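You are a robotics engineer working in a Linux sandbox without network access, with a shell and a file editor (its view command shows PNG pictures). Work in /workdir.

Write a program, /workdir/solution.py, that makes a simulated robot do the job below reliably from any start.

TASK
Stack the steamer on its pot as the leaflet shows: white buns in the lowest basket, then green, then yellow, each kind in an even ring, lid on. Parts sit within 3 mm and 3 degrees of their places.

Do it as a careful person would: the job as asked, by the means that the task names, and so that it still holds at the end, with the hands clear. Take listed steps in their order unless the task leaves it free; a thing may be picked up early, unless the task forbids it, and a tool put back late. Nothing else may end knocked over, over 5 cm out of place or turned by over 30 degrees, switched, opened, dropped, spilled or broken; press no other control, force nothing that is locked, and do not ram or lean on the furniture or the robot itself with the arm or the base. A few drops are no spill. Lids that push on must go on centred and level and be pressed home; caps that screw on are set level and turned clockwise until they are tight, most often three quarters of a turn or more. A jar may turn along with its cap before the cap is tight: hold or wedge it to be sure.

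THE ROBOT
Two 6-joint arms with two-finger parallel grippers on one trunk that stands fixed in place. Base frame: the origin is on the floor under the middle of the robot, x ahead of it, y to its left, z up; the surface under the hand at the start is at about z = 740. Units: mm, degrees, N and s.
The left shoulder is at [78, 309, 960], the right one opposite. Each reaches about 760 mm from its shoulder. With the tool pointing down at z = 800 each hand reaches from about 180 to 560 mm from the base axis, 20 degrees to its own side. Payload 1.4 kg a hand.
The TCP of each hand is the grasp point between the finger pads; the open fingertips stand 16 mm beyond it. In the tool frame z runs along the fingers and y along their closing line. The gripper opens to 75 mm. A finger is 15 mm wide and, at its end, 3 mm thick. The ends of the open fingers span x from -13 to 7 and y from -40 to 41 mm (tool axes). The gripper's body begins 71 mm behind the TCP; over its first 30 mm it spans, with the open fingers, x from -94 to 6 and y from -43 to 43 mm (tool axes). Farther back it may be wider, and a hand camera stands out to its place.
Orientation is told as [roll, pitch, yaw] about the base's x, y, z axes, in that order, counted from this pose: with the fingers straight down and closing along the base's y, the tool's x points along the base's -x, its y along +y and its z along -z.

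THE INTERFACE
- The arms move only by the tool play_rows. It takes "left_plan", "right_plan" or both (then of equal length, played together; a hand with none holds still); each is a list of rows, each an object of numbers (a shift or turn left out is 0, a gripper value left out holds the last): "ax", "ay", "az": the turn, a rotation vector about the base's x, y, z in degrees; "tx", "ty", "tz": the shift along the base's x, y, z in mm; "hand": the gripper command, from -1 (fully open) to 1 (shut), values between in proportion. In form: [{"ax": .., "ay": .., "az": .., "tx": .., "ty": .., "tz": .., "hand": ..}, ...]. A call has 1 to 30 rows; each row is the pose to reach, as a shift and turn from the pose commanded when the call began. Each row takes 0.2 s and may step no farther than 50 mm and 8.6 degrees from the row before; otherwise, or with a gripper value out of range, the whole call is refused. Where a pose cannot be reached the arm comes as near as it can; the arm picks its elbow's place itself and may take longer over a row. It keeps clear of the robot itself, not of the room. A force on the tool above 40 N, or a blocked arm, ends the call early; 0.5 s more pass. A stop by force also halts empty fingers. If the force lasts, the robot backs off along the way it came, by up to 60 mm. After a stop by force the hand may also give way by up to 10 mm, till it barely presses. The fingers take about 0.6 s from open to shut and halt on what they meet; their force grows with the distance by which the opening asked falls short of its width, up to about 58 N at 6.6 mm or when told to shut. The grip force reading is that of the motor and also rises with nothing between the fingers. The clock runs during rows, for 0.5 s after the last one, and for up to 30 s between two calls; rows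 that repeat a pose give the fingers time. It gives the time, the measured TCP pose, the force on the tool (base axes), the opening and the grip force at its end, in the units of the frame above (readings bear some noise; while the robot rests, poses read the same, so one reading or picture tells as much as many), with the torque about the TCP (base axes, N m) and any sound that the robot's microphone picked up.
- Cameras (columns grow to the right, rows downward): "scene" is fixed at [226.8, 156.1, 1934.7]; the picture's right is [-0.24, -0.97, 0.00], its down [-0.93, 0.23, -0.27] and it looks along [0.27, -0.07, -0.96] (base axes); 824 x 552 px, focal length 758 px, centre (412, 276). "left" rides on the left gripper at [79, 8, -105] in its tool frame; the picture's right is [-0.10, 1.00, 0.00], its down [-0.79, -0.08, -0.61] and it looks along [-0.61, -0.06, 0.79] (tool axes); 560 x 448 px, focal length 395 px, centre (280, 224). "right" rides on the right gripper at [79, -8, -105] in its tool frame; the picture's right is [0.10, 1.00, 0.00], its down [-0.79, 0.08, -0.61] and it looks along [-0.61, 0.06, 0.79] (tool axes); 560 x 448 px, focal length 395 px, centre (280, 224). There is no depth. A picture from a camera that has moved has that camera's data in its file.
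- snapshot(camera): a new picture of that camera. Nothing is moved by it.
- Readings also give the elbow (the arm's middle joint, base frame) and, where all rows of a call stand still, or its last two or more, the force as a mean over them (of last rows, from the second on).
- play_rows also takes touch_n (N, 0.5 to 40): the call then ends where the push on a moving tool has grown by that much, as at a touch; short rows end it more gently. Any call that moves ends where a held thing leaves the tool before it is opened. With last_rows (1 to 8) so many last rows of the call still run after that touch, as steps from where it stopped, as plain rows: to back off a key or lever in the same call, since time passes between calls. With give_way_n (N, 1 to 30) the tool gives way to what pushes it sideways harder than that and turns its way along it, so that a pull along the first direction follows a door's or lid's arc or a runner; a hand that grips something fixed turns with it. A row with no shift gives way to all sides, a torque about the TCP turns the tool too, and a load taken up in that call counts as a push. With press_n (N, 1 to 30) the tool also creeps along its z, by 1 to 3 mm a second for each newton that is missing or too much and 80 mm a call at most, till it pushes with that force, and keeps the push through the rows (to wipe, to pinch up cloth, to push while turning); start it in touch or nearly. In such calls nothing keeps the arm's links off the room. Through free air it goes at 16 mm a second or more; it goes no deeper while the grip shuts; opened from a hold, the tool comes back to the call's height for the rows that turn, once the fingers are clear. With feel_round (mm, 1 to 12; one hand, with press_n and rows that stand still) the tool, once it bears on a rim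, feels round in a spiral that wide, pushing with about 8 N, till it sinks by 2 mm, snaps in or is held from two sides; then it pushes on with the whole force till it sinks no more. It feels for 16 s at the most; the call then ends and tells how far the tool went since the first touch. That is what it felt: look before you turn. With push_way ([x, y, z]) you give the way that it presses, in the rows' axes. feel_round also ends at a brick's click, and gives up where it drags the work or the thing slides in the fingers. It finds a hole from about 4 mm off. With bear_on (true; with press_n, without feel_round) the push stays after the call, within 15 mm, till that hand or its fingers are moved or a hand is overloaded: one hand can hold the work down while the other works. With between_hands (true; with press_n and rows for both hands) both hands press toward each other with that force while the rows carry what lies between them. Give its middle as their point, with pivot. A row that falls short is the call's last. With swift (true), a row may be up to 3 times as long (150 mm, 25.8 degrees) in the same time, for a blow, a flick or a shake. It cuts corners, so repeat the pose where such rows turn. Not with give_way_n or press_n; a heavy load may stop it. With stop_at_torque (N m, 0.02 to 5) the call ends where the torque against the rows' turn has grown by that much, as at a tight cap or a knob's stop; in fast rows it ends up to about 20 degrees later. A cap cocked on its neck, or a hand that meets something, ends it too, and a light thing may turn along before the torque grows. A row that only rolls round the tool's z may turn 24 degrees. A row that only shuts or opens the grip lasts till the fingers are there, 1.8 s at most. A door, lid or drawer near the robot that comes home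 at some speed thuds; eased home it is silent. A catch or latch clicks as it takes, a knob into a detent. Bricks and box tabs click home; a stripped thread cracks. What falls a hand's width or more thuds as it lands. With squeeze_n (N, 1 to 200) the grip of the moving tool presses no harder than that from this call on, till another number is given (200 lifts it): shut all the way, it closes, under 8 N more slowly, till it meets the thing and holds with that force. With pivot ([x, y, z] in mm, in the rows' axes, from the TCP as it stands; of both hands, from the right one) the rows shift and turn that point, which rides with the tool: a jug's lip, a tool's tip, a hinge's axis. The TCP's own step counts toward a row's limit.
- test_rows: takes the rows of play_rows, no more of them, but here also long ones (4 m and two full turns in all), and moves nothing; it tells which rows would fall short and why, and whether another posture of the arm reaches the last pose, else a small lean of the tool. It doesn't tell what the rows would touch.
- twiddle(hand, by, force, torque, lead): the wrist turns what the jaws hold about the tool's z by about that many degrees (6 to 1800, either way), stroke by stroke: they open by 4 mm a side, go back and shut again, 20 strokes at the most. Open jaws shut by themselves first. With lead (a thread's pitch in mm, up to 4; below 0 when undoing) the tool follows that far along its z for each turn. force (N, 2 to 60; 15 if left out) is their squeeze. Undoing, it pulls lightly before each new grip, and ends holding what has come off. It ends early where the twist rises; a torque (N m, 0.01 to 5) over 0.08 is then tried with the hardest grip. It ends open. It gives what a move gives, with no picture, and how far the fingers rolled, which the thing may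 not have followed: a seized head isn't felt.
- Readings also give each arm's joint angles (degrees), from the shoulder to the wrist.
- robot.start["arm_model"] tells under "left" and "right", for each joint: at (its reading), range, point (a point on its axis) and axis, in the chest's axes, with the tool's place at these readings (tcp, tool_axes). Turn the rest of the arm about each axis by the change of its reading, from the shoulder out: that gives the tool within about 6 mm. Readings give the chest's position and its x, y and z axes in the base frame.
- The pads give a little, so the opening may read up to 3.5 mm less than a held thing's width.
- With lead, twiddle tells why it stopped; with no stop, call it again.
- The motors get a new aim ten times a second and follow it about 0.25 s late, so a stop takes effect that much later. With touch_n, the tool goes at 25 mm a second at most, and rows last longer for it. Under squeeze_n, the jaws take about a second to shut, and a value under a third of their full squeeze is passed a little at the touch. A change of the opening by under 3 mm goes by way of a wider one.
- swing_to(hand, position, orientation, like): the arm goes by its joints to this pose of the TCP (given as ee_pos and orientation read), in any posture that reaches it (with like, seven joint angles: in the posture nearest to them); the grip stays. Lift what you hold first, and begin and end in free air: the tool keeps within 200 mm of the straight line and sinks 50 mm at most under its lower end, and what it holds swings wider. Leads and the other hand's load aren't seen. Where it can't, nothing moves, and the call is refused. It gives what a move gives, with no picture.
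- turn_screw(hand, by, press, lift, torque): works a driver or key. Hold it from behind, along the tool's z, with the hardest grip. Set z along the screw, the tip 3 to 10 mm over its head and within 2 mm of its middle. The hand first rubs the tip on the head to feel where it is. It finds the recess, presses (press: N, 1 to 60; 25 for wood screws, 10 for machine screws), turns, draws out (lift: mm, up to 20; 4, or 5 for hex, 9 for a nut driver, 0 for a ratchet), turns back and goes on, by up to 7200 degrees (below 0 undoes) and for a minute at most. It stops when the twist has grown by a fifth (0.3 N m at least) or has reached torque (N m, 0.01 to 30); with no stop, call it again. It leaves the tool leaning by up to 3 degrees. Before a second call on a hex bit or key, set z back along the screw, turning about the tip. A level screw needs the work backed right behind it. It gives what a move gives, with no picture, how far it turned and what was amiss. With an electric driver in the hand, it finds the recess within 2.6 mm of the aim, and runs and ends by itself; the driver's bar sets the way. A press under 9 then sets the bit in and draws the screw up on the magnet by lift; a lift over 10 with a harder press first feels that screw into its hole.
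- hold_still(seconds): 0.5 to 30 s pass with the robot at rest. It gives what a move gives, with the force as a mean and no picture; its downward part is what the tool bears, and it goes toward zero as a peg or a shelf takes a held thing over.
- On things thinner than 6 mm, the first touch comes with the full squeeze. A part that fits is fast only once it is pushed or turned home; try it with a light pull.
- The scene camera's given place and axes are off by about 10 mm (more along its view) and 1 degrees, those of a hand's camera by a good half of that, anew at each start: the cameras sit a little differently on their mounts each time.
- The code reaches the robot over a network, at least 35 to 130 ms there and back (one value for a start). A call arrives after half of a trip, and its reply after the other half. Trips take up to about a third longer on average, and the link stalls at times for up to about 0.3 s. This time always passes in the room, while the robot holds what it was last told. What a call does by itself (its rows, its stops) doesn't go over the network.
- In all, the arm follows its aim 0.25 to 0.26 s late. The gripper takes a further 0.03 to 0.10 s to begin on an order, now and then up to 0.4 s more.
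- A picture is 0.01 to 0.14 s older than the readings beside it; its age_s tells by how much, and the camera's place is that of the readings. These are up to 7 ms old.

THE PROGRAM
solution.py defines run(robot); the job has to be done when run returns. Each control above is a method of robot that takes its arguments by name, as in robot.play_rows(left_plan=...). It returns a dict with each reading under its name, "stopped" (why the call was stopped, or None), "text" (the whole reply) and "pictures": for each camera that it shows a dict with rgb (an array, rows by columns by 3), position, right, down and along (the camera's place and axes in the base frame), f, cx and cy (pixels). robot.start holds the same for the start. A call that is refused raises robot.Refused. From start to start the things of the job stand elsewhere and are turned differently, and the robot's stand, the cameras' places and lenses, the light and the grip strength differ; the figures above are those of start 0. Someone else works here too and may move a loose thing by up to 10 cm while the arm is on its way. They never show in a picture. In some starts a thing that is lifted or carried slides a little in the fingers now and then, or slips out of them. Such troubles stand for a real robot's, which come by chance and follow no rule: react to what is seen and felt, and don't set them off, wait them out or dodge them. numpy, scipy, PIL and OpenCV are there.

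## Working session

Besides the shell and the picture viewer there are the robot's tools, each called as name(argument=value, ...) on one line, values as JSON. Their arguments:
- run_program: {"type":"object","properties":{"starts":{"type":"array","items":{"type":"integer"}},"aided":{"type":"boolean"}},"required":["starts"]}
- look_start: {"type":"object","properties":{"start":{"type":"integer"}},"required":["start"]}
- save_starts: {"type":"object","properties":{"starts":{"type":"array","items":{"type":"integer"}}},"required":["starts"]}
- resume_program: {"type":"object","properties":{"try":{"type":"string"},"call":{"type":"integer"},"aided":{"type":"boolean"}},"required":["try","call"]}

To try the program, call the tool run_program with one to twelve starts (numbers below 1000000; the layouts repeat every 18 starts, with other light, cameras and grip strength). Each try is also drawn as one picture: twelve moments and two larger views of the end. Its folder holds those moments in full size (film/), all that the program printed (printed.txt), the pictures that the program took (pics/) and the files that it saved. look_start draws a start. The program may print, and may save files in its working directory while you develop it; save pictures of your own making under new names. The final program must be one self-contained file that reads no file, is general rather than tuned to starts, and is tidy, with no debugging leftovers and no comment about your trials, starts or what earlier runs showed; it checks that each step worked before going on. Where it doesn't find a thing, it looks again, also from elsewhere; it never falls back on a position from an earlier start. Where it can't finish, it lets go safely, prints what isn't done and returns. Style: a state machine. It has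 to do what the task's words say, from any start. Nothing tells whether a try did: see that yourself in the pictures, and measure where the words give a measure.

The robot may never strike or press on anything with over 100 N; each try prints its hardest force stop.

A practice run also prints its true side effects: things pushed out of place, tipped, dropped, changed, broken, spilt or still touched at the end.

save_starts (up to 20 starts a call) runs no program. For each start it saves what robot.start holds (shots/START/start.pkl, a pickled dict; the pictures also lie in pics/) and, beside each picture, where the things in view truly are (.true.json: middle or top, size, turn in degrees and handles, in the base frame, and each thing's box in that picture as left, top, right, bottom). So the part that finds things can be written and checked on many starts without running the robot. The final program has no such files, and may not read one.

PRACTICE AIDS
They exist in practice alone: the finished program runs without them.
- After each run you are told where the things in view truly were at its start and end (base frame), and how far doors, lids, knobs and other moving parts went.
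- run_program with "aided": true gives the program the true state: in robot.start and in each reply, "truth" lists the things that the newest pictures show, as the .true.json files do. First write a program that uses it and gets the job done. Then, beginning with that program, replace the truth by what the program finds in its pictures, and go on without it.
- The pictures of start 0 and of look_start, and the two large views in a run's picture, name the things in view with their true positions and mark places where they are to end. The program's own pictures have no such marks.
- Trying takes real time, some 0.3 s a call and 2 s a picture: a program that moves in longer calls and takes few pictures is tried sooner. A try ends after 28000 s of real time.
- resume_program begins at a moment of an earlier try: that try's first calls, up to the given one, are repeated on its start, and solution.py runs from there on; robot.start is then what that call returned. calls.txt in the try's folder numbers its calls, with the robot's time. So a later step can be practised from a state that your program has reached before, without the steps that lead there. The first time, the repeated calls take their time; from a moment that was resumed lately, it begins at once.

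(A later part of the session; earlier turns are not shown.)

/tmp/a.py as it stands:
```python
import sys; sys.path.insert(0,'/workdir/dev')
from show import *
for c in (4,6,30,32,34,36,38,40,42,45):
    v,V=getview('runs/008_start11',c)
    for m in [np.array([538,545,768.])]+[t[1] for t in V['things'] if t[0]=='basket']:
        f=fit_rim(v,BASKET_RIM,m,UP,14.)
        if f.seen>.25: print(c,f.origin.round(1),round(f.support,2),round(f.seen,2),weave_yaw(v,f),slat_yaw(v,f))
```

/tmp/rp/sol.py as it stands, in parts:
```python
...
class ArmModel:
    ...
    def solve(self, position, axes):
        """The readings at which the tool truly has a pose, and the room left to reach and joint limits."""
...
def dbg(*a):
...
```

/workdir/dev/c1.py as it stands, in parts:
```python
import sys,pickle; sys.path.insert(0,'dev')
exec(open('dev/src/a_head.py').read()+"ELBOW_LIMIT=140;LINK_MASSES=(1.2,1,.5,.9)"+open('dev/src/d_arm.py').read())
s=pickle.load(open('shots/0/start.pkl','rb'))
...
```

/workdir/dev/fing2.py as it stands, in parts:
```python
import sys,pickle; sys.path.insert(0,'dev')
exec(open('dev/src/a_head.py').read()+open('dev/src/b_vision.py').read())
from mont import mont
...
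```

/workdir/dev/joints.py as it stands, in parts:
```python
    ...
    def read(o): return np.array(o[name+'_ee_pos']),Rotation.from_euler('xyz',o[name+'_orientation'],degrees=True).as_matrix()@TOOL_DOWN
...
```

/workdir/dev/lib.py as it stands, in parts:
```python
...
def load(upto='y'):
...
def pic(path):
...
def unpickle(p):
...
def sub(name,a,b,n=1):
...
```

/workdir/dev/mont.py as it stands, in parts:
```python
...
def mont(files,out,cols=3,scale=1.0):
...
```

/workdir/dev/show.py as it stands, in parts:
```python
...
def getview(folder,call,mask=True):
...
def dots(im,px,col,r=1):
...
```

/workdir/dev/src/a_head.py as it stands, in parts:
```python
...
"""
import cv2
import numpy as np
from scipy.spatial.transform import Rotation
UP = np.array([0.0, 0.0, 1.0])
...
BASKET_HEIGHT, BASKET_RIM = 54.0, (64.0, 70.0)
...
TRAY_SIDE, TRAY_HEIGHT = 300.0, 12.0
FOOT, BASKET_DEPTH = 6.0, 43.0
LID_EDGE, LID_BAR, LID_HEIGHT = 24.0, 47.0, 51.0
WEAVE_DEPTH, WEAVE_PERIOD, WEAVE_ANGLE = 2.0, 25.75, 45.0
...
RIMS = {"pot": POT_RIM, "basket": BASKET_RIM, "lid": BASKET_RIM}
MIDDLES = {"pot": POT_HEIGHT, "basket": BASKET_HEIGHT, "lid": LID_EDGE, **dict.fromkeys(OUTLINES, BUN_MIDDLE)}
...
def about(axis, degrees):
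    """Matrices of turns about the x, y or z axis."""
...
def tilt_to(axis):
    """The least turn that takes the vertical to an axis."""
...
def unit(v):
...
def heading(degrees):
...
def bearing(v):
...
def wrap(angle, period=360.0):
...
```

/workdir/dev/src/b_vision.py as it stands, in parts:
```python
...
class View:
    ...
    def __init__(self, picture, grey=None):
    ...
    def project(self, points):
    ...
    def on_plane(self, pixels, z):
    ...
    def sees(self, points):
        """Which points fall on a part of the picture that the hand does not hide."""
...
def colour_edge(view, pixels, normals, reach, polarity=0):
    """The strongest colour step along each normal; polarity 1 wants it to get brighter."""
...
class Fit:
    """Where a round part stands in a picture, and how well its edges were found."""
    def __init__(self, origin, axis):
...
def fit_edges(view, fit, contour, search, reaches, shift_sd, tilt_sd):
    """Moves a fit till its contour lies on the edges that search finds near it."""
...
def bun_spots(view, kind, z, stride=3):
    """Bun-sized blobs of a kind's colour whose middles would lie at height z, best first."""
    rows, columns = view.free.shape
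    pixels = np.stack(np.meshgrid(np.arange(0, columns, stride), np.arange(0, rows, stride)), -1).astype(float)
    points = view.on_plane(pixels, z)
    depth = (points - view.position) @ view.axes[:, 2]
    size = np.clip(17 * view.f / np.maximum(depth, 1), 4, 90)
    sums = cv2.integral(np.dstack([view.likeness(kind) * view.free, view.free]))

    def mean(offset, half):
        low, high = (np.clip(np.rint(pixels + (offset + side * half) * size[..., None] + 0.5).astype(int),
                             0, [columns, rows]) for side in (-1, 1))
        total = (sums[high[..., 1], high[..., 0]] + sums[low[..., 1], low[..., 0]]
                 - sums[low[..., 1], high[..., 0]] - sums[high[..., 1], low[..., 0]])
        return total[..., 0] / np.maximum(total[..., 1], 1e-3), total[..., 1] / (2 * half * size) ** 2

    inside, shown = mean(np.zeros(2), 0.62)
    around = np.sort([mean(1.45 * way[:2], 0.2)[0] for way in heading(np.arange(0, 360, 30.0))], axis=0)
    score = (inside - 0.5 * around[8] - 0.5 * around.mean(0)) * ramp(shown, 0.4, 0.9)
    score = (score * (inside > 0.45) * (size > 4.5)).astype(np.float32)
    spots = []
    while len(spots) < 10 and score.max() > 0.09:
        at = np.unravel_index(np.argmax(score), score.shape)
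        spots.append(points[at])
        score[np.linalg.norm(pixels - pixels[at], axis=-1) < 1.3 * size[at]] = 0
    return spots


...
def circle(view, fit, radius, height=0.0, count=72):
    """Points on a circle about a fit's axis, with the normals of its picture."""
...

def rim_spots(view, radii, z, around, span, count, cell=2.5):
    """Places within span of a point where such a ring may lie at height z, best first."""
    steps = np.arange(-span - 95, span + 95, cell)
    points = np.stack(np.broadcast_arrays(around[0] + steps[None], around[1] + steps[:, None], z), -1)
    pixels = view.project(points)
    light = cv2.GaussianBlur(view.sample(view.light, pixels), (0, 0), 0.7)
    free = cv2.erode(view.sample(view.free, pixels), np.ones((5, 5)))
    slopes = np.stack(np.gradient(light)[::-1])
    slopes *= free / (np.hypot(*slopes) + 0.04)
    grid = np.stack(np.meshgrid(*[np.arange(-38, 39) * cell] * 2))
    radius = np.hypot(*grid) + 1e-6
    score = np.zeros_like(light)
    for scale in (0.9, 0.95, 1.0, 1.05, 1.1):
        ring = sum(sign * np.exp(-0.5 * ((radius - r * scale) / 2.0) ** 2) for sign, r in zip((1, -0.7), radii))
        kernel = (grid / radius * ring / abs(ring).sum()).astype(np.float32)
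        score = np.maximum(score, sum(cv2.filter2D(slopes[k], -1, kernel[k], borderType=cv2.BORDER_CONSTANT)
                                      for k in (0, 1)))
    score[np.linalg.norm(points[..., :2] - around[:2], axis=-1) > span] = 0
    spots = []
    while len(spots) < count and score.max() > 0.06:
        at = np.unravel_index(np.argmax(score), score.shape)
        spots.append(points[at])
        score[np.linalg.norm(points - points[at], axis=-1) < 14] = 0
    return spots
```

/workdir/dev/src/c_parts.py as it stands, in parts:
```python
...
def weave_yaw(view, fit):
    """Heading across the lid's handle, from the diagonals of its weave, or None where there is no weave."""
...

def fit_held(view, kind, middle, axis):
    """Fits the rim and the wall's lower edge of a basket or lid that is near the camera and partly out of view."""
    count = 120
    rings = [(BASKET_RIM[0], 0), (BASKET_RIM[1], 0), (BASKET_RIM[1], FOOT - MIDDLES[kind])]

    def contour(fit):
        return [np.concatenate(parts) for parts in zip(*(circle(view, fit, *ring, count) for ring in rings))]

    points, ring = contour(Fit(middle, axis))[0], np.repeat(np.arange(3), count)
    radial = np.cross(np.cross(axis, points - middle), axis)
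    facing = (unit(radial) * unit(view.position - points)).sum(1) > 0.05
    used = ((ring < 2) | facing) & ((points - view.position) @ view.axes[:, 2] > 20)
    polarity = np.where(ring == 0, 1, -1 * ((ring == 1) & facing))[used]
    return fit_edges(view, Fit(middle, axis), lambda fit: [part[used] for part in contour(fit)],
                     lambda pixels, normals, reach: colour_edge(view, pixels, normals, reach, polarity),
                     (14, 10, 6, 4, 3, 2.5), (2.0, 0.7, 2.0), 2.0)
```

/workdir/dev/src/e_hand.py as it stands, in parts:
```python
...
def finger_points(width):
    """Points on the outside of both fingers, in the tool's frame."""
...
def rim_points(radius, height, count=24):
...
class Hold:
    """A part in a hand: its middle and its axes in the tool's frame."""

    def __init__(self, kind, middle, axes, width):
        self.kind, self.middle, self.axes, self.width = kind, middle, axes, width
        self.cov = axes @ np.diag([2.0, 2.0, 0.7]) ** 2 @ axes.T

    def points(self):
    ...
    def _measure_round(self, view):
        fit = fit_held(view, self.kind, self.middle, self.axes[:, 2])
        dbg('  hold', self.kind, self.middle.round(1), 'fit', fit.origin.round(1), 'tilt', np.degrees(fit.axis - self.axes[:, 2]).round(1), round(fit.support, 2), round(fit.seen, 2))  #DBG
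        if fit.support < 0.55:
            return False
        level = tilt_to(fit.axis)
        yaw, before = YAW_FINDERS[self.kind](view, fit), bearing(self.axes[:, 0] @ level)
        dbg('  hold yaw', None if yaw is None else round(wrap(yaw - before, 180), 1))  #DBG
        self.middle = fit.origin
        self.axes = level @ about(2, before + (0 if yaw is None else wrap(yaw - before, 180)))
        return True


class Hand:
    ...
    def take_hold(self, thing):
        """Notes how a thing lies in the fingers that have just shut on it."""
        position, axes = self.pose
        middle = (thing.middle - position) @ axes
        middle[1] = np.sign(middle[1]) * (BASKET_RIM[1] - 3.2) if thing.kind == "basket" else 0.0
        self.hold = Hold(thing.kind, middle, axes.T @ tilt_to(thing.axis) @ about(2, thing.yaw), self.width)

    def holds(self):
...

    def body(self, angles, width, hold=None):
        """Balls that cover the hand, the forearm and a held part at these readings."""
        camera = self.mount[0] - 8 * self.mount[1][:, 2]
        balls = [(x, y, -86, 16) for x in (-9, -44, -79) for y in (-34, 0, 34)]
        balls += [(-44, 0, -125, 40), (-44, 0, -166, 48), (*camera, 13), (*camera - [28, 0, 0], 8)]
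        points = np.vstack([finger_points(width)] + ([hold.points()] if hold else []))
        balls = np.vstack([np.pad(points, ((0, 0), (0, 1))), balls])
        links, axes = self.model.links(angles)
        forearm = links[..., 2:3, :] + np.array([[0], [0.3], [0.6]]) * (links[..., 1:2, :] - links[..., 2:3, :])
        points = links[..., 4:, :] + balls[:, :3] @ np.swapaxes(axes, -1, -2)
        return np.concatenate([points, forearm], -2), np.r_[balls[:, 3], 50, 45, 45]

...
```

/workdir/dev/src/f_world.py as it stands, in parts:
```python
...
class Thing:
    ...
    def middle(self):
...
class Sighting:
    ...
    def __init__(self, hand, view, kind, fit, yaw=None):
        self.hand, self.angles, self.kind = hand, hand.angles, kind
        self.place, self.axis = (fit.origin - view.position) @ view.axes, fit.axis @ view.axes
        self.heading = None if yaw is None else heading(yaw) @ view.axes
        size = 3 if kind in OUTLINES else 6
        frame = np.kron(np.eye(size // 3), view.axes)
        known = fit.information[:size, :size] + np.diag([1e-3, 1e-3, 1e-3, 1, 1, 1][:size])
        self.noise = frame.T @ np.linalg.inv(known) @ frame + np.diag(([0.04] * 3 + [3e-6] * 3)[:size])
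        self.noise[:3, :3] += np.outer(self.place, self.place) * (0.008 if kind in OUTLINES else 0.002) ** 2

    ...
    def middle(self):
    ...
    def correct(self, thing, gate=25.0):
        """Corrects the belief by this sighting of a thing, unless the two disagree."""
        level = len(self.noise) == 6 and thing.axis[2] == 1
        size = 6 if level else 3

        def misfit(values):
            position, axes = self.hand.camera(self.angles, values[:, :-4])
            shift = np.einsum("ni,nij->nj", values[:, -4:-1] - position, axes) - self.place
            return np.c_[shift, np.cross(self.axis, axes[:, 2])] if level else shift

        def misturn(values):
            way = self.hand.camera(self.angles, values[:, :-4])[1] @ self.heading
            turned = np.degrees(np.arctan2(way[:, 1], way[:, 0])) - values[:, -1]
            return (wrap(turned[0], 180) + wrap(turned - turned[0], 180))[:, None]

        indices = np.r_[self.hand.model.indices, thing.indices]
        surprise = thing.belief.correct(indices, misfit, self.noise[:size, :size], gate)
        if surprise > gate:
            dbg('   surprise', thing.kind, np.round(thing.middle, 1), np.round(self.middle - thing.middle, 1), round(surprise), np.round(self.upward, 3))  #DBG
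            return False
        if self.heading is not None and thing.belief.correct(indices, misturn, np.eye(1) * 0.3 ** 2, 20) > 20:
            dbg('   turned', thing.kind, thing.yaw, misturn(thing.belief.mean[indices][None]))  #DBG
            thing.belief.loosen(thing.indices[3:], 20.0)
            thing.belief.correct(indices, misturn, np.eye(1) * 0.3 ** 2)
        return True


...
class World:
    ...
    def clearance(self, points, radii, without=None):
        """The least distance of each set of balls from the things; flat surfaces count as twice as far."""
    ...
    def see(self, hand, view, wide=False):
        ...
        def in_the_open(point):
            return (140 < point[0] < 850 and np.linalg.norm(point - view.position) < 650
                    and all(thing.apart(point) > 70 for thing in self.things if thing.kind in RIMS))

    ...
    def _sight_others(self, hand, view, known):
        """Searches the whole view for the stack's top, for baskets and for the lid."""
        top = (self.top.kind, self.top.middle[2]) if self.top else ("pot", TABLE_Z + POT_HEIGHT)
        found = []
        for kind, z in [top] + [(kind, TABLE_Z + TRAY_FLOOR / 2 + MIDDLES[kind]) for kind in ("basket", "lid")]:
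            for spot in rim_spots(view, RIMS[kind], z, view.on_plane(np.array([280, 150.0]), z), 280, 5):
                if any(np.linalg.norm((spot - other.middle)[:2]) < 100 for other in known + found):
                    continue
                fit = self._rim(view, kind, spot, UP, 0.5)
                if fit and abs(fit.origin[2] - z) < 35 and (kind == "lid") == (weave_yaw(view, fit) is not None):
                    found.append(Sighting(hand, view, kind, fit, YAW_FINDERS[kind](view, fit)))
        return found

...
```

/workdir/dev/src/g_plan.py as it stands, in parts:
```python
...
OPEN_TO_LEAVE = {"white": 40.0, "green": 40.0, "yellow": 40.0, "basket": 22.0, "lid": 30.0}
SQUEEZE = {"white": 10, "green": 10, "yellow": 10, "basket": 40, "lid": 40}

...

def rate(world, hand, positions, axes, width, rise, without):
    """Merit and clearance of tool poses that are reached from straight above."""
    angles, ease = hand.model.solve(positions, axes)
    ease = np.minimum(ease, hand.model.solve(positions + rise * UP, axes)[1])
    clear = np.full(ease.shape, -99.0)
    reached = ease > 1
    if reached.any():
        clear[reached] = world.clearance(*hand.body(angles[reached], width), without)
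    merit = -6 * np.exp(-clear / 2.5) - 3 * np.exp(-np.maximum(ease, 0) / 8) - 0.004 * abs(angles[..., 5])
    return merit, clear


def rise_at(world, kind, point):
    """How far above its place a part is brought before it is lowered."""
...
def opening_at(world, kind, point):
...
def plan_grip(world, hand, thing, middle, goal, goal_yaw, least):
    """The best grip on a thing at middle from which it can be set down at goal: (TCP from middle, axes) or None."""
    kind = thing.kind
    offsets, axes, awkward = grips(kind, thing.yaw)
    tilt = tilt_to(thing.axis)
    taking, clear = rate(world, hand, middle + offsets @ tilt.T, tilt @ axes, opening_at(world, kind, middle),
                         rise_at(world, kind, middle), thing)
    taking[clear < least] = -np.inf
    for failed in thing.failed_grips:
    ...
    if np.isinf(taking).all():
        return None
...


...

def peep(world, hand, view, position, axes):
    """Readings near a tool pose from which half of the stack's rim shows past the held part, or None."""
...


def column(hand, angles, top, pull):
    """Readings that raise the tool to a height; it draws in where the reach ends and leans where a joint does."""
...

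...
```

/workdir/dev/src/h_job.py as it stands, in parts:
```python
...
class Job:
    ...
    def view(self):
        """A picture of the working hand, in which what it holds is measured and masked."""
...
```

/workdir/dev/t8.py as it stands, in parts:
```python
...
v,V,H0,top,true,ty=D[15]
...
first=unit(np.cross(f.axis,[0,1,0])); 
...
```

View /tmp/m.png

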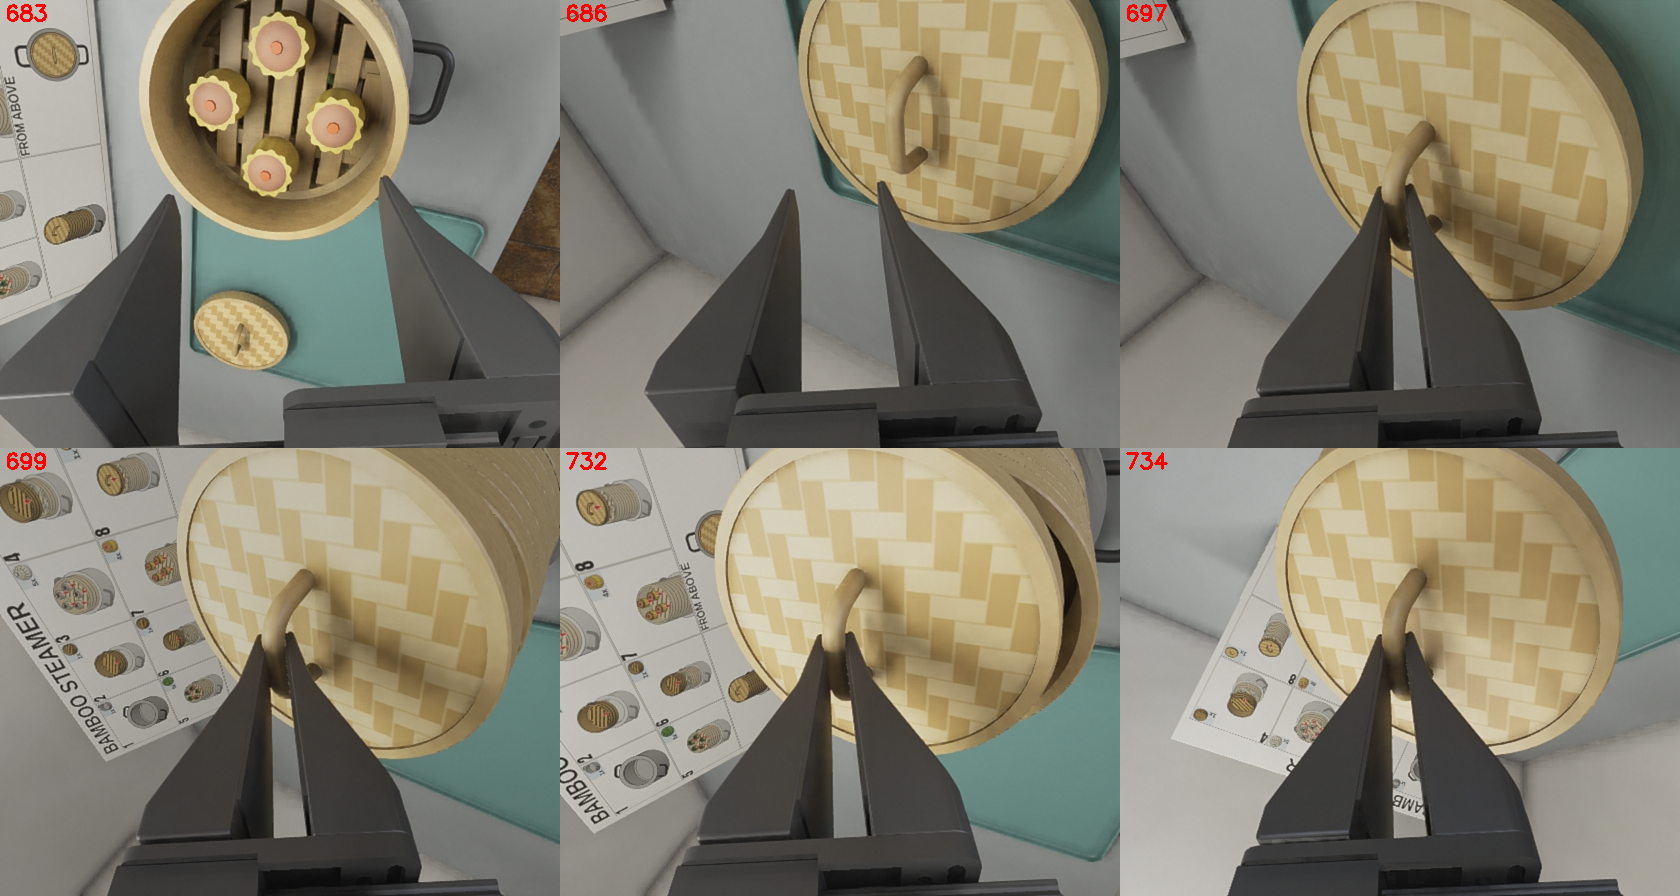

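```bash
cd /workdir; python3 dev/t10.py; python3 - <<'E'
import sys; sys.path.insert(0,'dev')
from t10 import *
print([(V['call'],H0['middle'].round(1),V['hold']['middle'].round(1)) for v,V,H0,top,true,ty in D])
E
```

```text
prior mean [ 0.2  0.9 -1.9  0.   0.8 -1.5] sd [1.  0.8 0.6 0.  0.7 1.2]
[[ 1.6  2.7  1.8 -0.5  0.4  0.2 -0.9 -1.2 -1.2  0.3  0.2 -0.2 -0.8  1.7 -0.8 -0.2 -0.4 -0.8  0.6  0.3  0.6]
 [ 2.6  2.   1.9  1.  -0.2  1.   1.1  0.5  0.1  0.3  0.7  1.6  1.3  0.1  1.5  0.4  1.5  0.8  0.2 -0.4  0.8]
 [-2.6 -2.7 -2.8 -1.6 -1.4 -1.6 -1.7 -1.6 -2.5 -0.5 -1.3 -2.1 -1.1 -1.5 -2.9 -2.1 -2.2 -1.8 -1.5 -1.4 -2.8]
 [ 0.   0.   0.   0.   0.   0.   0.   0.   0.   0.   0.   0.   0.   0.   0.   0.   0.   0.   0.   0.   0. ]
 [ 0.2  0.4  0.5  0.5  1.9  0.8  1.4  1.6  0.2  0.9  1.6  0.2  1.  -1.4  1.   0.7  1.5  0.7  0.9  0.4  1.6]
 [-1.2 -2.4 -2.7 -1.9  1.1 -2.4 -2.2 -2.5 -0.7 -2.  -2.1 -0.7 -2.4 -0.8 -1.7 -2.2 -2.3 -2.3 -2.   0.3  1.7]]
old mean [ 1.7  0.3 -1.5  6.8  0.1 -0.7] sd [0.9 0.7 0.8 1.  0.7 0.8]
[[ 2.9  3.3  3.3  1.1  1.7  1.6  0.2  0.5  0.7  1.7  1.8  1.6  0.3  2.7  2.   1.5  2.4  2.2  1.4  1.3  1.6]
 [ 1.8  1.4  1.2  0.1  0.4  0.2  0.4 -0.4 -0.8 -0.3  0.   0.7  0.5 -0.3  0.4 -0.3  1.  -0.1 -0.5  0.2  1.6]
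 [-2.1 -2.4 -2.2 -1.3 -0.3 -0.8 -0.8 -1.8 -2.3 -0.6 -0.9 -2.1 -0.5 -2.1 -1.7 -0.7 -2.  -1.5 -0.2 -1.6 -2.9]
 [ 7.7  6.3  6.1  7.8  7.9  7.8  6.9  6.4  4.7  7.5  7.7  6.5  7.3  5.9  6.1  8.5  6.1  6.3  8.2  5.5  5.2]
 [-0.3 -0.6 -0.3  0.   1.1  0.4  0.2  1.3 -0.9  0.2  0.7  0.2  0.5 -1.1 -1.7  0.7  0.1 -0.3  0.7  0.2  1.1]
 [ 0.6 -1.4 -1.4 -0.2  0.3 -0.4 -1.4 -1.4  0.8 -0.6 -0.5  0.3 -0.6 -0.9 -1.1 -1.1 -2.5 -1.  -0.9 -0.9 -0. ]]
nobevel -46.2 mean [ 0.3  0.6 -1.1  6.3  1.  -0.8] sd [0.6 0.7 0.4 0.4 0.9 0.6]
bevel top -46.2 mean [ 0.7  0.6 -1.3  6.   0.2 -0.8] sd [0.7 0.7 0.5 0.6 0.9 1. ]
bevel low -46.2 mean [ 0.2  0.6 -0.9  6.8  0.9 -0.8] sd [0.7 0.7 0.5 0.6 0.8 0.6]
nobevel -47 mean [ 1.   0.5 -1.3  6.4  0.7 -0.8] sd [0.7 0.7 0.5 0.8 0.9 1. ]
bevel top -47 mean [ 1.3  0.5 -1.4  6.4 -0.  -0.9] sd [0.8 0.7 0.6 0.7 1.  0.9]
bevel low -47 mean [ 1.   0.5 -1.2  6.9  0.7 -0.8] sd [0.7 0.6 0.7 0.7 0.8 0.6]
nobevel -48 mean [ 1.6  0.4 -1.1  7.5  0.4 -0.5] sd [0.7 0.6 0.8 1.5 0.7 1. ]
bevel top -48 mean [ 1.9  0.4 -1.5  6.9 -0.2 -0.7] sd [1.  0.7 0.9 1.1 0.9 0.8]
bevel low -48 mean [ 1.7  0.4 -1.1  7.8  0.2 -0.5] sd [0.7 0.7 0.7 1.  0.7 0.6]
[(41, array([ -8.5, -66.8,  -5.2]), array([ -9.8, -66.8,  -6.2])), (41, array([-10.2, -66.8,  -5.2]), array([-10.1, -66.8,  -6.1])), (41, array([ -8.6, -66.8,  -4.6]), array([ -9.4, -66.7,  -5.7])), (180, array([ -7.3, -66.8,  -4.9]), array([ -9.2, -66.7,  -4.8])), (336, array([-8.8, 66.8, -3.5]), array([-10. ,  66.8,  -4.5])), (367, array([ -7.7, -66.8,  -4.1]), array([ -9. , -66.8,  -4.5])), (399, array([ -8.2, -66.8,  -4. ]), array([ -8.7, -66.6,  -4.9])), (428, array([ -8.2, -66.8,  -4.2]), array([ -9.6, -66.9,  -4.4])), (454, array([ -8.4, -66.8,  -5.8]), array([ -8.4, -66.8,  -5.8])), (486, array([ -8.6, -66.8,  -5.7]), array([ -9.5,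 -66.7,  -5.2])), (515, array([ -8.1, -66.8,  -4.5]), array([ -9.2, -66.6,  -4.7])), (545, array([ -7.8, -66.8,  -3.9]), array([ -7.8, -66.8,  -3.9])), (573, array([ -8.5, -66.8,  -4.3]), array([ -9.2, -66.7,  -4.7])), (91, array([ -8.6, -66.8,  -5.9]), array([ -9.1, -66.6,  -6.6])), (71, array([ -9.1, -66.8,  -4.7]), array([-10.8, -66.9,  -7.3])), (103, array([ -8.4, -66.8,  -5.9]), array([-10.7, -67. ,  -5.5])), (278, array([ -9.1, -66.8,  -5.6]), array([-11.3, -66.6,  -5.4])), (311, array([ -7.4, -66.8,  -4.6]), array([ -9.8, -67. ,  -4.4])), (343, array([ -9.3, -66.8,  -6.4]), array([-10.6, -67. ,  -6.2])), (378, array([-9.1, 66.8, -7.3]), array([-9.1, 66.8, -7.3])), (568, array([-9.8, 66.8, -6.6]), array([-10.9,  66.3,  -8. ]))]
```

```bash
cd /workdir; grep -n "CHOSEN right" runs/011_start4/debug.txt | tail -3; python3 - <<'E'
import sys; sys.path.insert(0,'dev')
from lib import *
for v in unpickle('runs/011_start4/views.pkl'):
    T=[(t['name'],t['centre'],t['yaw'],t['tilt']) for t in v['truth'] or [] if t.get('tilt',0)>20]
    if T: print(v['call'],v['hand'],v['position'].round(),T)
print(v['truth'][0])
E
```

```text
282:[218 349 60] CHOSEN right white [ 470.1 -363.1  757.3] tool (-12 10 0) goal [ 276. -112.  757.] None
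228 right [ 215. -182.  890.] [('spinach bun', [495.0, -239.0, 757.0], -64.0, 134)]
{'name': 'steamer pot', 'centre': [430.0, 28.0, 777.0], 'size': [162.0, 231.0, 75.0], 'yaw': -90.0, 'tilt': 0, 'foot_top_z': [740.0, 815.0]}
```

```bash
cd /workdir; cp -r dev/src dev/src_011; python3 - <<'E'
import sys; sys.path.insert(0,'dev')
from lib import sub
sub('a_head.py','FOOT, BASKET_DEPTH = 6.0, 43.0','FOOT, BASKET_DEPTH, BEVEL = 7.0, 43.0, 0.8')
s=open('dev/src/c_parts.py').read()
i=s.index('def fit_held')
s=s[:i]+'''def fit_held(view, kind, middle, axis):
    """Fits the rim and the wall's lower edge of a basket or lid that is near the camera and partly out of view."""
    count, (inner, outer) = 120, BASKET_RIM
    # Radius, height, the side that shows (1 toward the camera, -1 away, 0 both) and the edge's polarity.
    rings = np.array([(inner, 0, 0, 1), (outer, -BEVEL, 1, -1), (outer - BEVEL / 2, -BEVEL / 2, -1, 0),
                      (outer, FOOT + BEVEL - MIDDLES[kind], 1, 0)])

    def contour(fit):
        return [np.concatenate(parts) for parts in zip(*(circle(view, fit, *ring[:2], count) for ring in rings))]

    points, (side, polarity) = contour(Fit(middle, axis))[0], np.repeat(rings[:, 2:], count, axis=0).T
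    radial = np.cross(np.cross(axis, points - middle), axis)
    facing = (unit(radial) * unit(view.position - points)).sum(1) - 0.05
    used = (facing * side >= 0) & ((points - view.position) @ view.axes[:, 2] > 20)
    return fit_edges(view, Fit(middle, axis), lambda fit: [part[used] for part in contour(fit)],
                     lambda pixels, normals, reach: colour_edge(view, pixels, normals, reach, polarity[used]),
                     (14, 10, 6, 4, 3, 2.5), (2.0, 0.7, 2.0), 2.0)
'''
open('dev/src/c_parts.py','w').write(s)
E
cat > dev/t11.py <<'E'
import sys; sys.path.insert(0,'/workdir/dev')
from show import *
np.set_printoptions(precision=1,suppress=True,linewidth=200)
F='runs/011_start6'; ims=[]
for V in unpickle(F+'/views.pkl'):
    H=V['hold']
    if H and H['kind']=='lid':
        v,V=getview(F,V['call']); v.position,v.axes=V['mount']
        ax=H['axes'][:,2]; m=H['middle'].copy(); m[1]=-(23*ax)[1]
        f=fit_held(v,'lid',m,ax)
        lev=tilt_to(f.axis); y=weave_yaw(v,f); 
        print(V['call'],m,f.origin,np.degrees(f.axis-ax),round(f.support,2),round(f.seen,2),None if y is None else round(wrap(y-bearing(H['axes'][:,0]@lev),180),1))
        im=v.rgb.astype(np.uint8).copy()
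        for r,h in((64,0),(70,-.8),(70,-16.2)): dots(im,v.project(circle(v,f,r,h)[0]),(0,0,255))
        ims.append(im)
mont(ims[:6],'/tmp/m.png',3,1.0)
E
python3 dev/t11.py
```

```text
697 [-0.6 13.2 26.3] [-1.1 12.3 26.4] [ 0.6 -0.1  0. ] 0.86 0.68 -0.9
699 [-0.6 13.2 26.3] [-1.1 12.3 26.4] [ 0.7 -0.1  0. ] 0.87 0.68 -0.8
701 [-0.6 13.2 26.3] [-1.2 12.3 26.5] [ 0.7 -0.1 -0. ] 0.88 0.68 -1.0
703 [-0.6 13.2 26.3] [-1.1 12.3 26.5] [ 0.7 -0.  -0. ] 0.86 0.68 -1.0
706 [-0.6 13.2 26.3] [-1.1 12.3 26.4] [ 0.6  0.  -0.1] 0.9 0.68 -1.2
730 [-0.9  9.8 28.7] [-1.9  9.  27.8] [-0.1  0.1 -0.1] 0.91 0.68 0.3
732 [-0.9  9.8 28.7] [-1.9  9.  27.8] [-0.2  0.2 -0.1] 0.88 0.68 0.3
734 [-0.9  9.8 28.7] [-2.   9.  27.9] [-0.   0.2 -0.1] 0.88 0.68 0.6
736 [-0.9  9.8 28.7] [-1.9  8.9 28. ] [-0.1  0.3 -0.1] 0.88 0.68 0.4
739 [-0.9  9.8 28.7] [-1.9  8.9 27.8] [-0.2  0.4 -0.2] 0.91 0.68 0.2
763 [-0.8  9.8 27.3] [-1.   9.  27.2] [ 0.1  0.2 -0.1] 0.9 0.66 -0.1
765 [-0.8  9.8 27.3] [-1.   8.9 27.2] [ 0.1  0.4 -0.2] 0.87 0.67 -0.2
767 [-0.8  9.8 27.3] [-1.   8.8 27.3] [ 0.1  0.5 -0.2] 0.91 0.67 0.1
769 [-0.8  9.8 27.3] [-0.9  8.8 27.4] [ 0.1  0.7 -0.3] 0.88 0.66 -0.1
```

View /tmp/m.png

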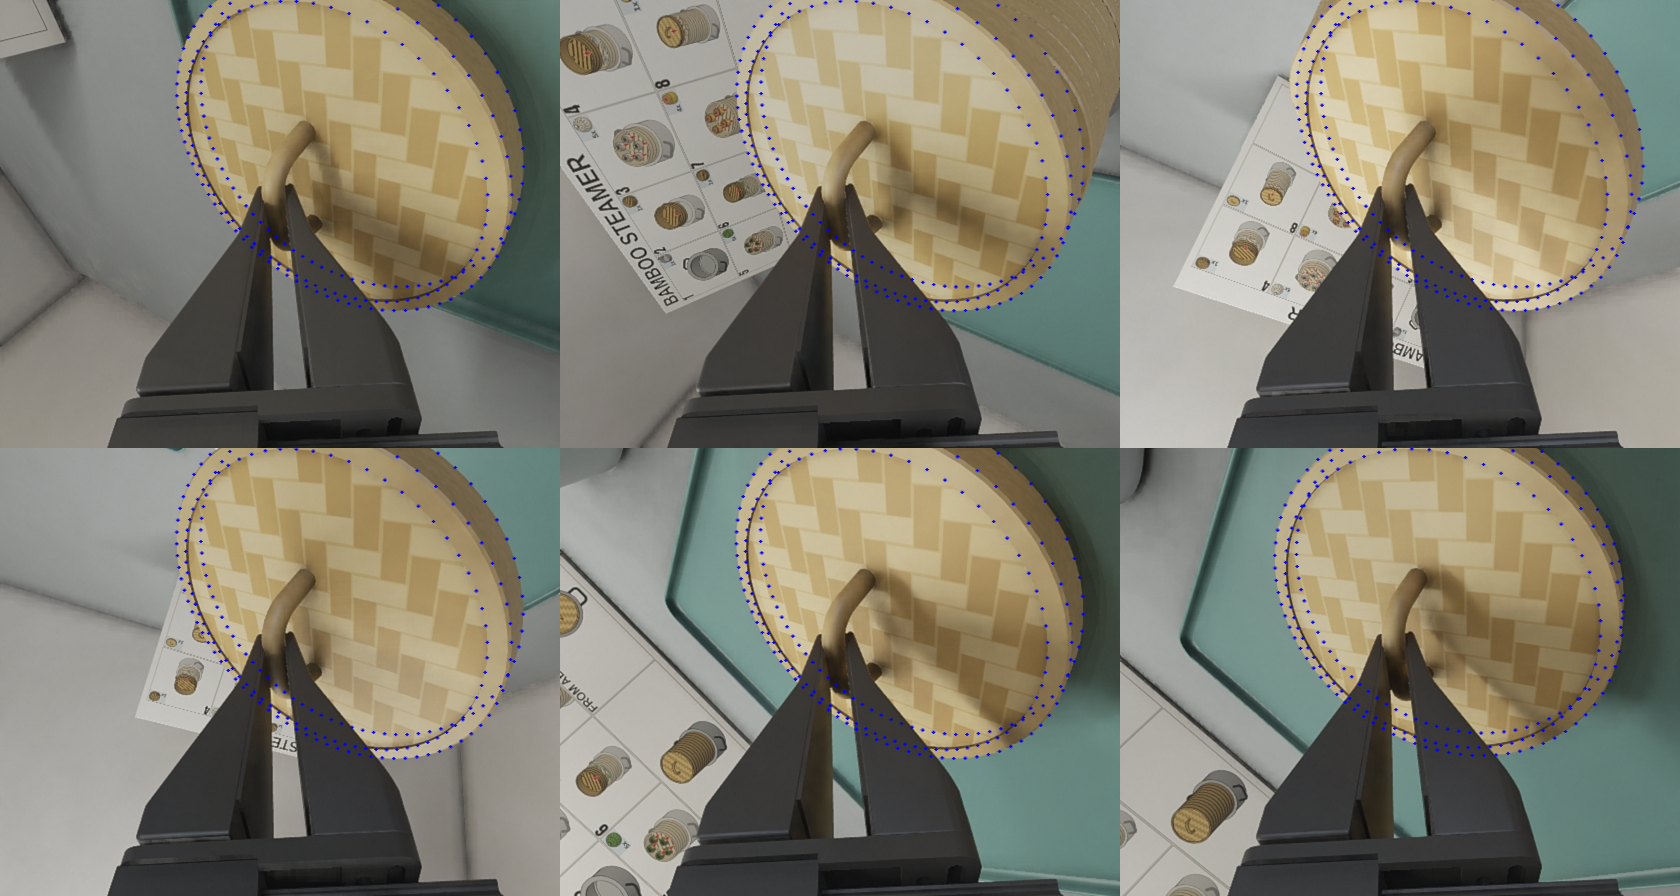

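```bash
cd /workdir; python3 - <<'E'
import sys; sys.path.insert(0,'dev')
from lib import sub
sub('a_head.py','24.0, 47.0, 51.0','24.0, 45.5, 51.0')
sub('c_parts.py','(14, 10, 6, 4, 3, 2.5), (2.0, 0.7, 2.0), 2.0)','(14, 10, 6, 4, 3, 2.5), (2.0, 0.7 if kind == "basket" else 2.0, 2.0), 2.0)')
# hold
sub('e_hand.py','''        middle[1] = np.sign(middle[1]) * (BASKET_RIM[1] - 3.2) if thing.kind == "basket" else 0.0
        self.hold = Hold(thing.kind, middle, axes.T @ tilt_to(thing.axis) @ about(2, thing.yaw), self.width)
''','''        own = axes.T @ tilt_to(thing.axis) @ about(2, thing.yaw)
        middle[1] = {"basket": np.sign(middle[1]) * (BASKET_RIM[1] - 3.2),
                     "lid": (LID_EDGE - LID_BAR) * own[1, 2]}.get(thing.kind, 0.0)
        self.hold = Hold(thing.kind, middle, own)
''')
sub('e_hand.py','''    def __init__(self, kind, middle, axes, width):
        self.kind, self.middle, self.axes, self.width = kind, middle, axes, width
''','''    def __init__(self, kind, middle, axes):
        self.kind, self.middle, self.axes = kind, middle, axes
''')
sub('e_hand.py','''        fit = fit_held(view, self.kind, self.middle, self.axes[:, 2])
''','''        fit = fit_held(view, self.kind, self.middle, self.axes[:, 2])
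        if fit.support < 0.6:
            fit = max([fit] + [fit_held(view, self.kind, self.middle + [x, 0, z], about(1, swung) @ self.axes[:, 2])
                               for x in (-6, 0, 6) for z in (-4, 2, 8) for swung in (-7, 0, 7)],
                      key=lambda other: other.support)
''')
sub('e_hand.py','if fit.support < 0.55:\n            return False\n        level','if fit.support < 0.5:\n            return False\n        level')
sub('e_hand.py','''    def body(self, angles, width, hold=None):
        """Balls that cover the hand, the forearm and a held part at these readings."""''','''    def body(self, angles, widths, hold=None):
        """Balls that cover the hand at these openings, the forearm and a held part."""''')
sub('e_hand.py','np.vstack([finger_points(width)] + ([hold.points()] if hold else []))','np.vstack([finger_points(width) for width in np.ravel(widths)] + ([hold.points()] if hold else []))')
# planning
sub('g_plan.py','SQUEEZE = {','GRIPPED = {"white": 33.0, "green": 33.0, "yellow": 31.0, "basket": 6.0, "lid": 8.0}\nSQUEEZE = {')
sub('g_plan.py','def rate(world, hand, positions, axes, width, rise, without):','def rate(world, hand, positions, axes, widths, rise, without):')
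sub('g_plan.py','hand.body(angles[reached], width)','hand.body(angles[reached], widths)')
sub('g_plan.py','''tilt @ axes, opening_at(world, kind, middle),
                         rise_at(world, kind, middle), thing)''','''tilt @ axes,
                         (opening_at(world, kind, middle), GRIPPED[kind]), rise_at(world, kind, middle), thing)''')
s=open('dev/src/g_plan.py').read()
i,j=s.index('def peep'),s.index('def column')
s=s[:i]+'''def peep(world, hand, view, position, axes, up):
    """Readings beside and above a tool pose from which much of the stack's rim shows past the held part, or None."""
    shifts = np.array([far * heading(way) + (up + more) * UP for far in np.arange(0, 201 + up, 15.0)
                       for way in np.arange(0, 360, 20.0) for more in (0, 30, 60)])
    rim = world.top.middle + rim_points(BASKET_RIM[1], 0)
    now = hand.pose
    shown = view.sees(now[0] + (rim - position - shifts[:, None]) @ axes @ now[1].T).mean(1)
    angles, ease = hand.model.solve(position + shifts, np.broadcast_to(axes, (len(shifts), 3, 3)))
    merit = np.minimum(shown, 0.8 if up else 0.55) - np.linalg.norm(shifts, axis=1) / 500
    order = np.flatnonzero((ease > 0.5) & (shown > 0.35))
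    order = order[np.argsort(-merit[order])][:60]
    if len(order):
        order = order[world.clearance(*hand.body(angles[order], hand.width, hand.hold)) > 12]
    if len(order): dbg('  peep', shifts[order[0]].round(), shown[order[0]])  #DBG
    return angles[order[0]] if len(order) else None


'''+s[j:]
open('dev/src/g_plan.py','w').write(s)
# detection
sub('b_vision.py','''def rim_spots(view, radii, z, around, span, count, cell=2.5):
    """Places within span of a point where such a ring may lie at height z, best first."""''','''def rim_spots(view, radii, z, around, span, cell=2.5):
    """Yields the places within span of a point where such a ring may lie at height z, best first."""''')
sub('b_vision.py','''    spots = []
    while len(spots) < count and score.max() > 0.06:
        at = np.unravel_index(np.argmax(score), score.shape)
        spots.append(points[at])
        score[np.linalg.norm(points - points[at], axis=-1) < 14] = 0
    return spots
''','''    while score.max() > 0.06:
        at = np.unravel_index(np.argmax(score), score.shape)
        yield points[at]
        score[np.linalg.norm(points - points[at], axis=-1) < 14] = 0
''')
sub('a_head.py','import cv2\n','from itertools import islice\n\nimport cv2\n')
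sub('f_world.py','''            for spot in rim_spots(view, RIMS[kind], z, view.on_plane(np.array([280, 150.0]), z), 280, 5):
                if any(np.linalg.norm((spot - other.middle)[:2]) < 100 for other in known + found):
                    continue
''','''            spots = islice(rim_spots(view, RIMS[kind], z, view.on_plane(np.array([280, 150.0]), z), 280), 40)
            for spot in islice((spot for spot in spots if all(
                    np.linalg.norm((spot - other.middle)[:2]) > 100 for other in known + found)), 5):
''')
sub('f_world.py','140 < point[0] < 850','130 < point[0] < 800')
sub('f_world.py','''        self.heading = None if yaw is None else heading(yaw) @ view.axes
''','''        self.heading = None if yaw is None else heading(yaw) @ view.axes
        plain = self.place[2] < 330 and unit(view.position - fit.origin)[2] > 0.65
        self.heading_noise = np.eye(1) * (0.3 if plain else 4.0) ** 2
''')
sub('f_world.py','thing.belief.correct(indices, misturn, np.eye(1) * 0.3 ** 2, 20)','thing.belief.correct(indices, misturn, self.heading_noise, 20)')
sub('f_world.py','thing.belief.correct(indices, misturn, np.eye(1) * 0.3 ** 2)','thing.belief.correct(indices, misturn, self.heading_noise)')
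E
python3 dev/build.py; cat dev/t8.py | head -30; cat dev/x_lid.py; cat dev/xlib.py | head -30
```

```text
1968 lines
import sys; sys.path.insert(0,'/workdir/dev')
from t10 import *
for rin in (63,63.5,64,64.5):
    for low in (-46,-47,-48,-49):
        test('rin %s low %s'%(rin,low),[(rin,0,0,1),(70,-0.8,1,-1),(69.5,-0.4,-1,0),(70,low,1,0)],sd=(3,2,3))
v,V,H0,top,true,ty=D[15]
f=held(v,H0['middle'],H0['axes'][:,2],[(64,0,0,1),(70,-0.8,1,-1),(69.5,-0.4,-1,0),(70,-48,1,0)],sd=(3,2,3))
# unwrap wall and rim
first=unit(np.cross(f.axis,[0,1,0])); 
ang=np.radians(np.arange(0,360,0.4)); rad=np.cos(ang)[:,None]*first+np.sin(ang)[:,None]*np.cross(f.axis,first)
hs=np.arange(4,-56,-0.15); P=f.origin+70*rad[None]+hs[:,None,None]*f.axis
a=v.sample(v.rgb,v.project(P)); a[[np.argmin(abs(hs-h)) for h in (0,-10,-20,-30,-40,-48)],::8]=[255,0,0]
rs=np.arange(58,76,0.075); P=f.origin+rs[:,None,None]*rad[None]
b=v.sample(v.rgb,v.project(P)); b[[np.argmin(abs(rs-h)) for h in (64,70)],::8]=[255,0,0]
Image.fromarray(np.clip(np.vstack([a,b])*1.3,0,255).astype(np.uint8)).resize((1800,1280)).save('/tmp/m.png')
def dbg_hook(job):
    B=[t.middle for t in job.world.of_kind('basket')]
    if len(B)!=3: return
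    k=np.argmin([sum(np.linalg.norm(a-b) for b in B) for a in B]);c=sum(B)-2*B[k]-25*UP
    for d,sl in ((220,22),(180,45),(170,68),(300,40)):
        a=viewpoint(job.world,job.hand,c,d,sl)
        if a is not None: job.travel(a);dbg('LIDVIEW');job.look()
    for yaw,lean,back in ((90,5,90),(-60,25,90),(100,25,60)):
        R=tool_axes(yaw,lean,15 if yaw<0 else -15);a,e=job.hand.model.solve(c+30*UP+back*R@unit(np.array([.4,0,-1])),R)
        if e>3: job.travel(a);dbg('LIDVIEW');job.look()
import numpy as np, pickle, time
from scipy.spatial.transform import Rotation as Rot
R0=np.diag([-1.,1,-1])
def ori(yaw,pitch,roll=0):
    return Rot.from_euler('z',yaw,degrees=True).as_matrix()@Rot.from_euler('y',-pitch,degrees=True).as_matrix()@Rot.from_euler('x',roll,degrees=True).as_matrix()@R0
class X:
    def __init__(s,robot):
        s.r=robot; s.last=robot.start; s.log=[]; s.cmd={}
        for h in ('left','right'): s.cmd[h]=s.pose(h)
    def pose(s,h):
        return np.array(s.last[h+'_ee_pos']),Rot.from_euler('xyz',s.last[h+'_orientation'],degrees=True).as_matrix()@R0
    def rec(s,tag,out):
        s.log.append((tag,out,{h:s.cmd[h] for h in s.cmd}))
    def play(s,h,rows,tag='',**kw):
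        out=s.r.play_rows(**{h+'_plan':rows},**kw); s.last=out
        r=rows[-1]; p,R=s.cmd[h]
        s.cmd[h]=(p+[r.get('tx',0),r.get('ty',0),r.get('tz',0)],Rot.from_rotvec([r.get('ax',0),r.get('ay',0),r.get('az',0)],degrees=True).as_matrix()@R)
        s.rec(tag or 'play',out)
        if out['stopped']: print('STOPPED',out['stopped'])
        return out
    def go(s,h,p,R=None,hand=None,step=35,astep=7,hold=0,tag='',**kw):
        p0,R0_=s.cmd[h]
        if R is None: R=R0_
        d=np.array(p,float)-p0; w=Rot.from_matrix(R@R0_.T).as_rotvec(degrees=True)
        n=int(max(1,np.ceil(np.linalg.norm(d)/step),np.ceil(np.linalg.norm(w)/astep)))
        rows=[]
        for i in list(range(1,n+1))+[n]*hold:
            f=i/n; r=dict(zip(('tx','ty','tz','ax','ay','az'),map(float,np.r_[d*f,w*f])))
            if hand is not None: r['hand']=hand
            rows.append(r)
```

```bash
cd /workdir; python3 - <<'E'
import json,glob,numpy as np
for s in range(18):
    T=json.load(open('shots/%d/pics/000_scene.true.json'%s))
    T=T if isinstance(T,list) else T.get('things',T)
    names=set(t['name'] for t in T)
    pot=[t for t in T if t['name']=='steamer pot']
    print(s,[ (t['name'],t.get('centre'),t.get('size'),t.get('yaw')) for t in T if t['name'] not in('pork bun','spinach bun','open dumpling','bamboo basket','bamboo lid')])
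E
ls shots/0/pics; python3 - <<'E'
import sys; sys.path.insert(0,'/workdir/dev')
from lib import *
from mont import mont
mont([pic('/workdir/shots/%d/pics/000_scene.png'%s)['rgb'] for s in range(18)],'/tmp/m.png',4,0.55)
E
```

```text
0 [('steamer pot', [513.0, 140.0, 777.0], [162.0, 231.0, 75.0], -90.0)]
1 [('steamer pot', [384.0, 192.0, 777.0], [162.0, 231.0, 75.0], 90.0), ('parts tray', [373.0, -71.0, 746.0], [300.0, 300.0, 12.0], -90.0)]
2 [('steamer pot', [474.0, 233.0, 777.0], [162.0, 231.0, 75.0], -92.0)]
3 [('steamer pot', [463.0, 90.0, 777.0], [162.0, 231.0, 75.0], -90.0)]
4 [('steamer pot', [430.0, 28.0, 777.0], [162.0, 231.0, 75.0], -90.0)]
5 [('steamer pot', [483.0, 32.0, 777.0], [162.0, 231.0, 75.0], -91.0)]
6 [('steamer pot', [513.0, 240.0, 777.0], [162.0, 231.0, 75.0], -90.0)]
7 [('steamer pot', [553.0, 183.0, 777.0], [162.0, 231.0, 75.0], -88.0)]
8 [('steamer pot', [398.0, 232.0, 777.0], [162.0, 231.0, 75.0], -89.0)]
9 [('steamer pot', [463.0, 140.0, 777.0], [162.0, 231.0, 75.0], -90.0)]
10 [('steamer pot', [513.0, 190.0, 777.0], [162.0, 231.0, 75.0], -90.0)]
11 [('steamer pot', [463.0, 190.0, 777.0], [162.0, 231.0, 75.0], -90.0)]
12 [('steamer pot', [513.0, 90.0, 777.0], [162.0, 231.0, 75.0], -90.0)]
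13 [('steamer pot', [463.0, 240.0, 777.0], [162.0, 231.0, 75.0], -90.0)]
14 [('steamer pot', [487.0, 82.0, 777.0], [162.0, 231.0, 75.0], -89.0)]
15 [('steamer pot', [513.0, 190.0, 777.0], [162.0, 231.0, 75.0], -90.0)]
16 [('steamer pot', [513.0, 90.0, 777.0], [162.0, 231.0, 75.0], -90.0)]
17 [('steamer pot', [463.0, 240.0, 777.0], [162.0, 231.0, 75.0], -90.0)]
000_left.json
000_left.png
000_left.true.json
000_right.json
000_right.png
000_right.true.json
000_scene.json
000_scene.png
000_scene.true.json
```

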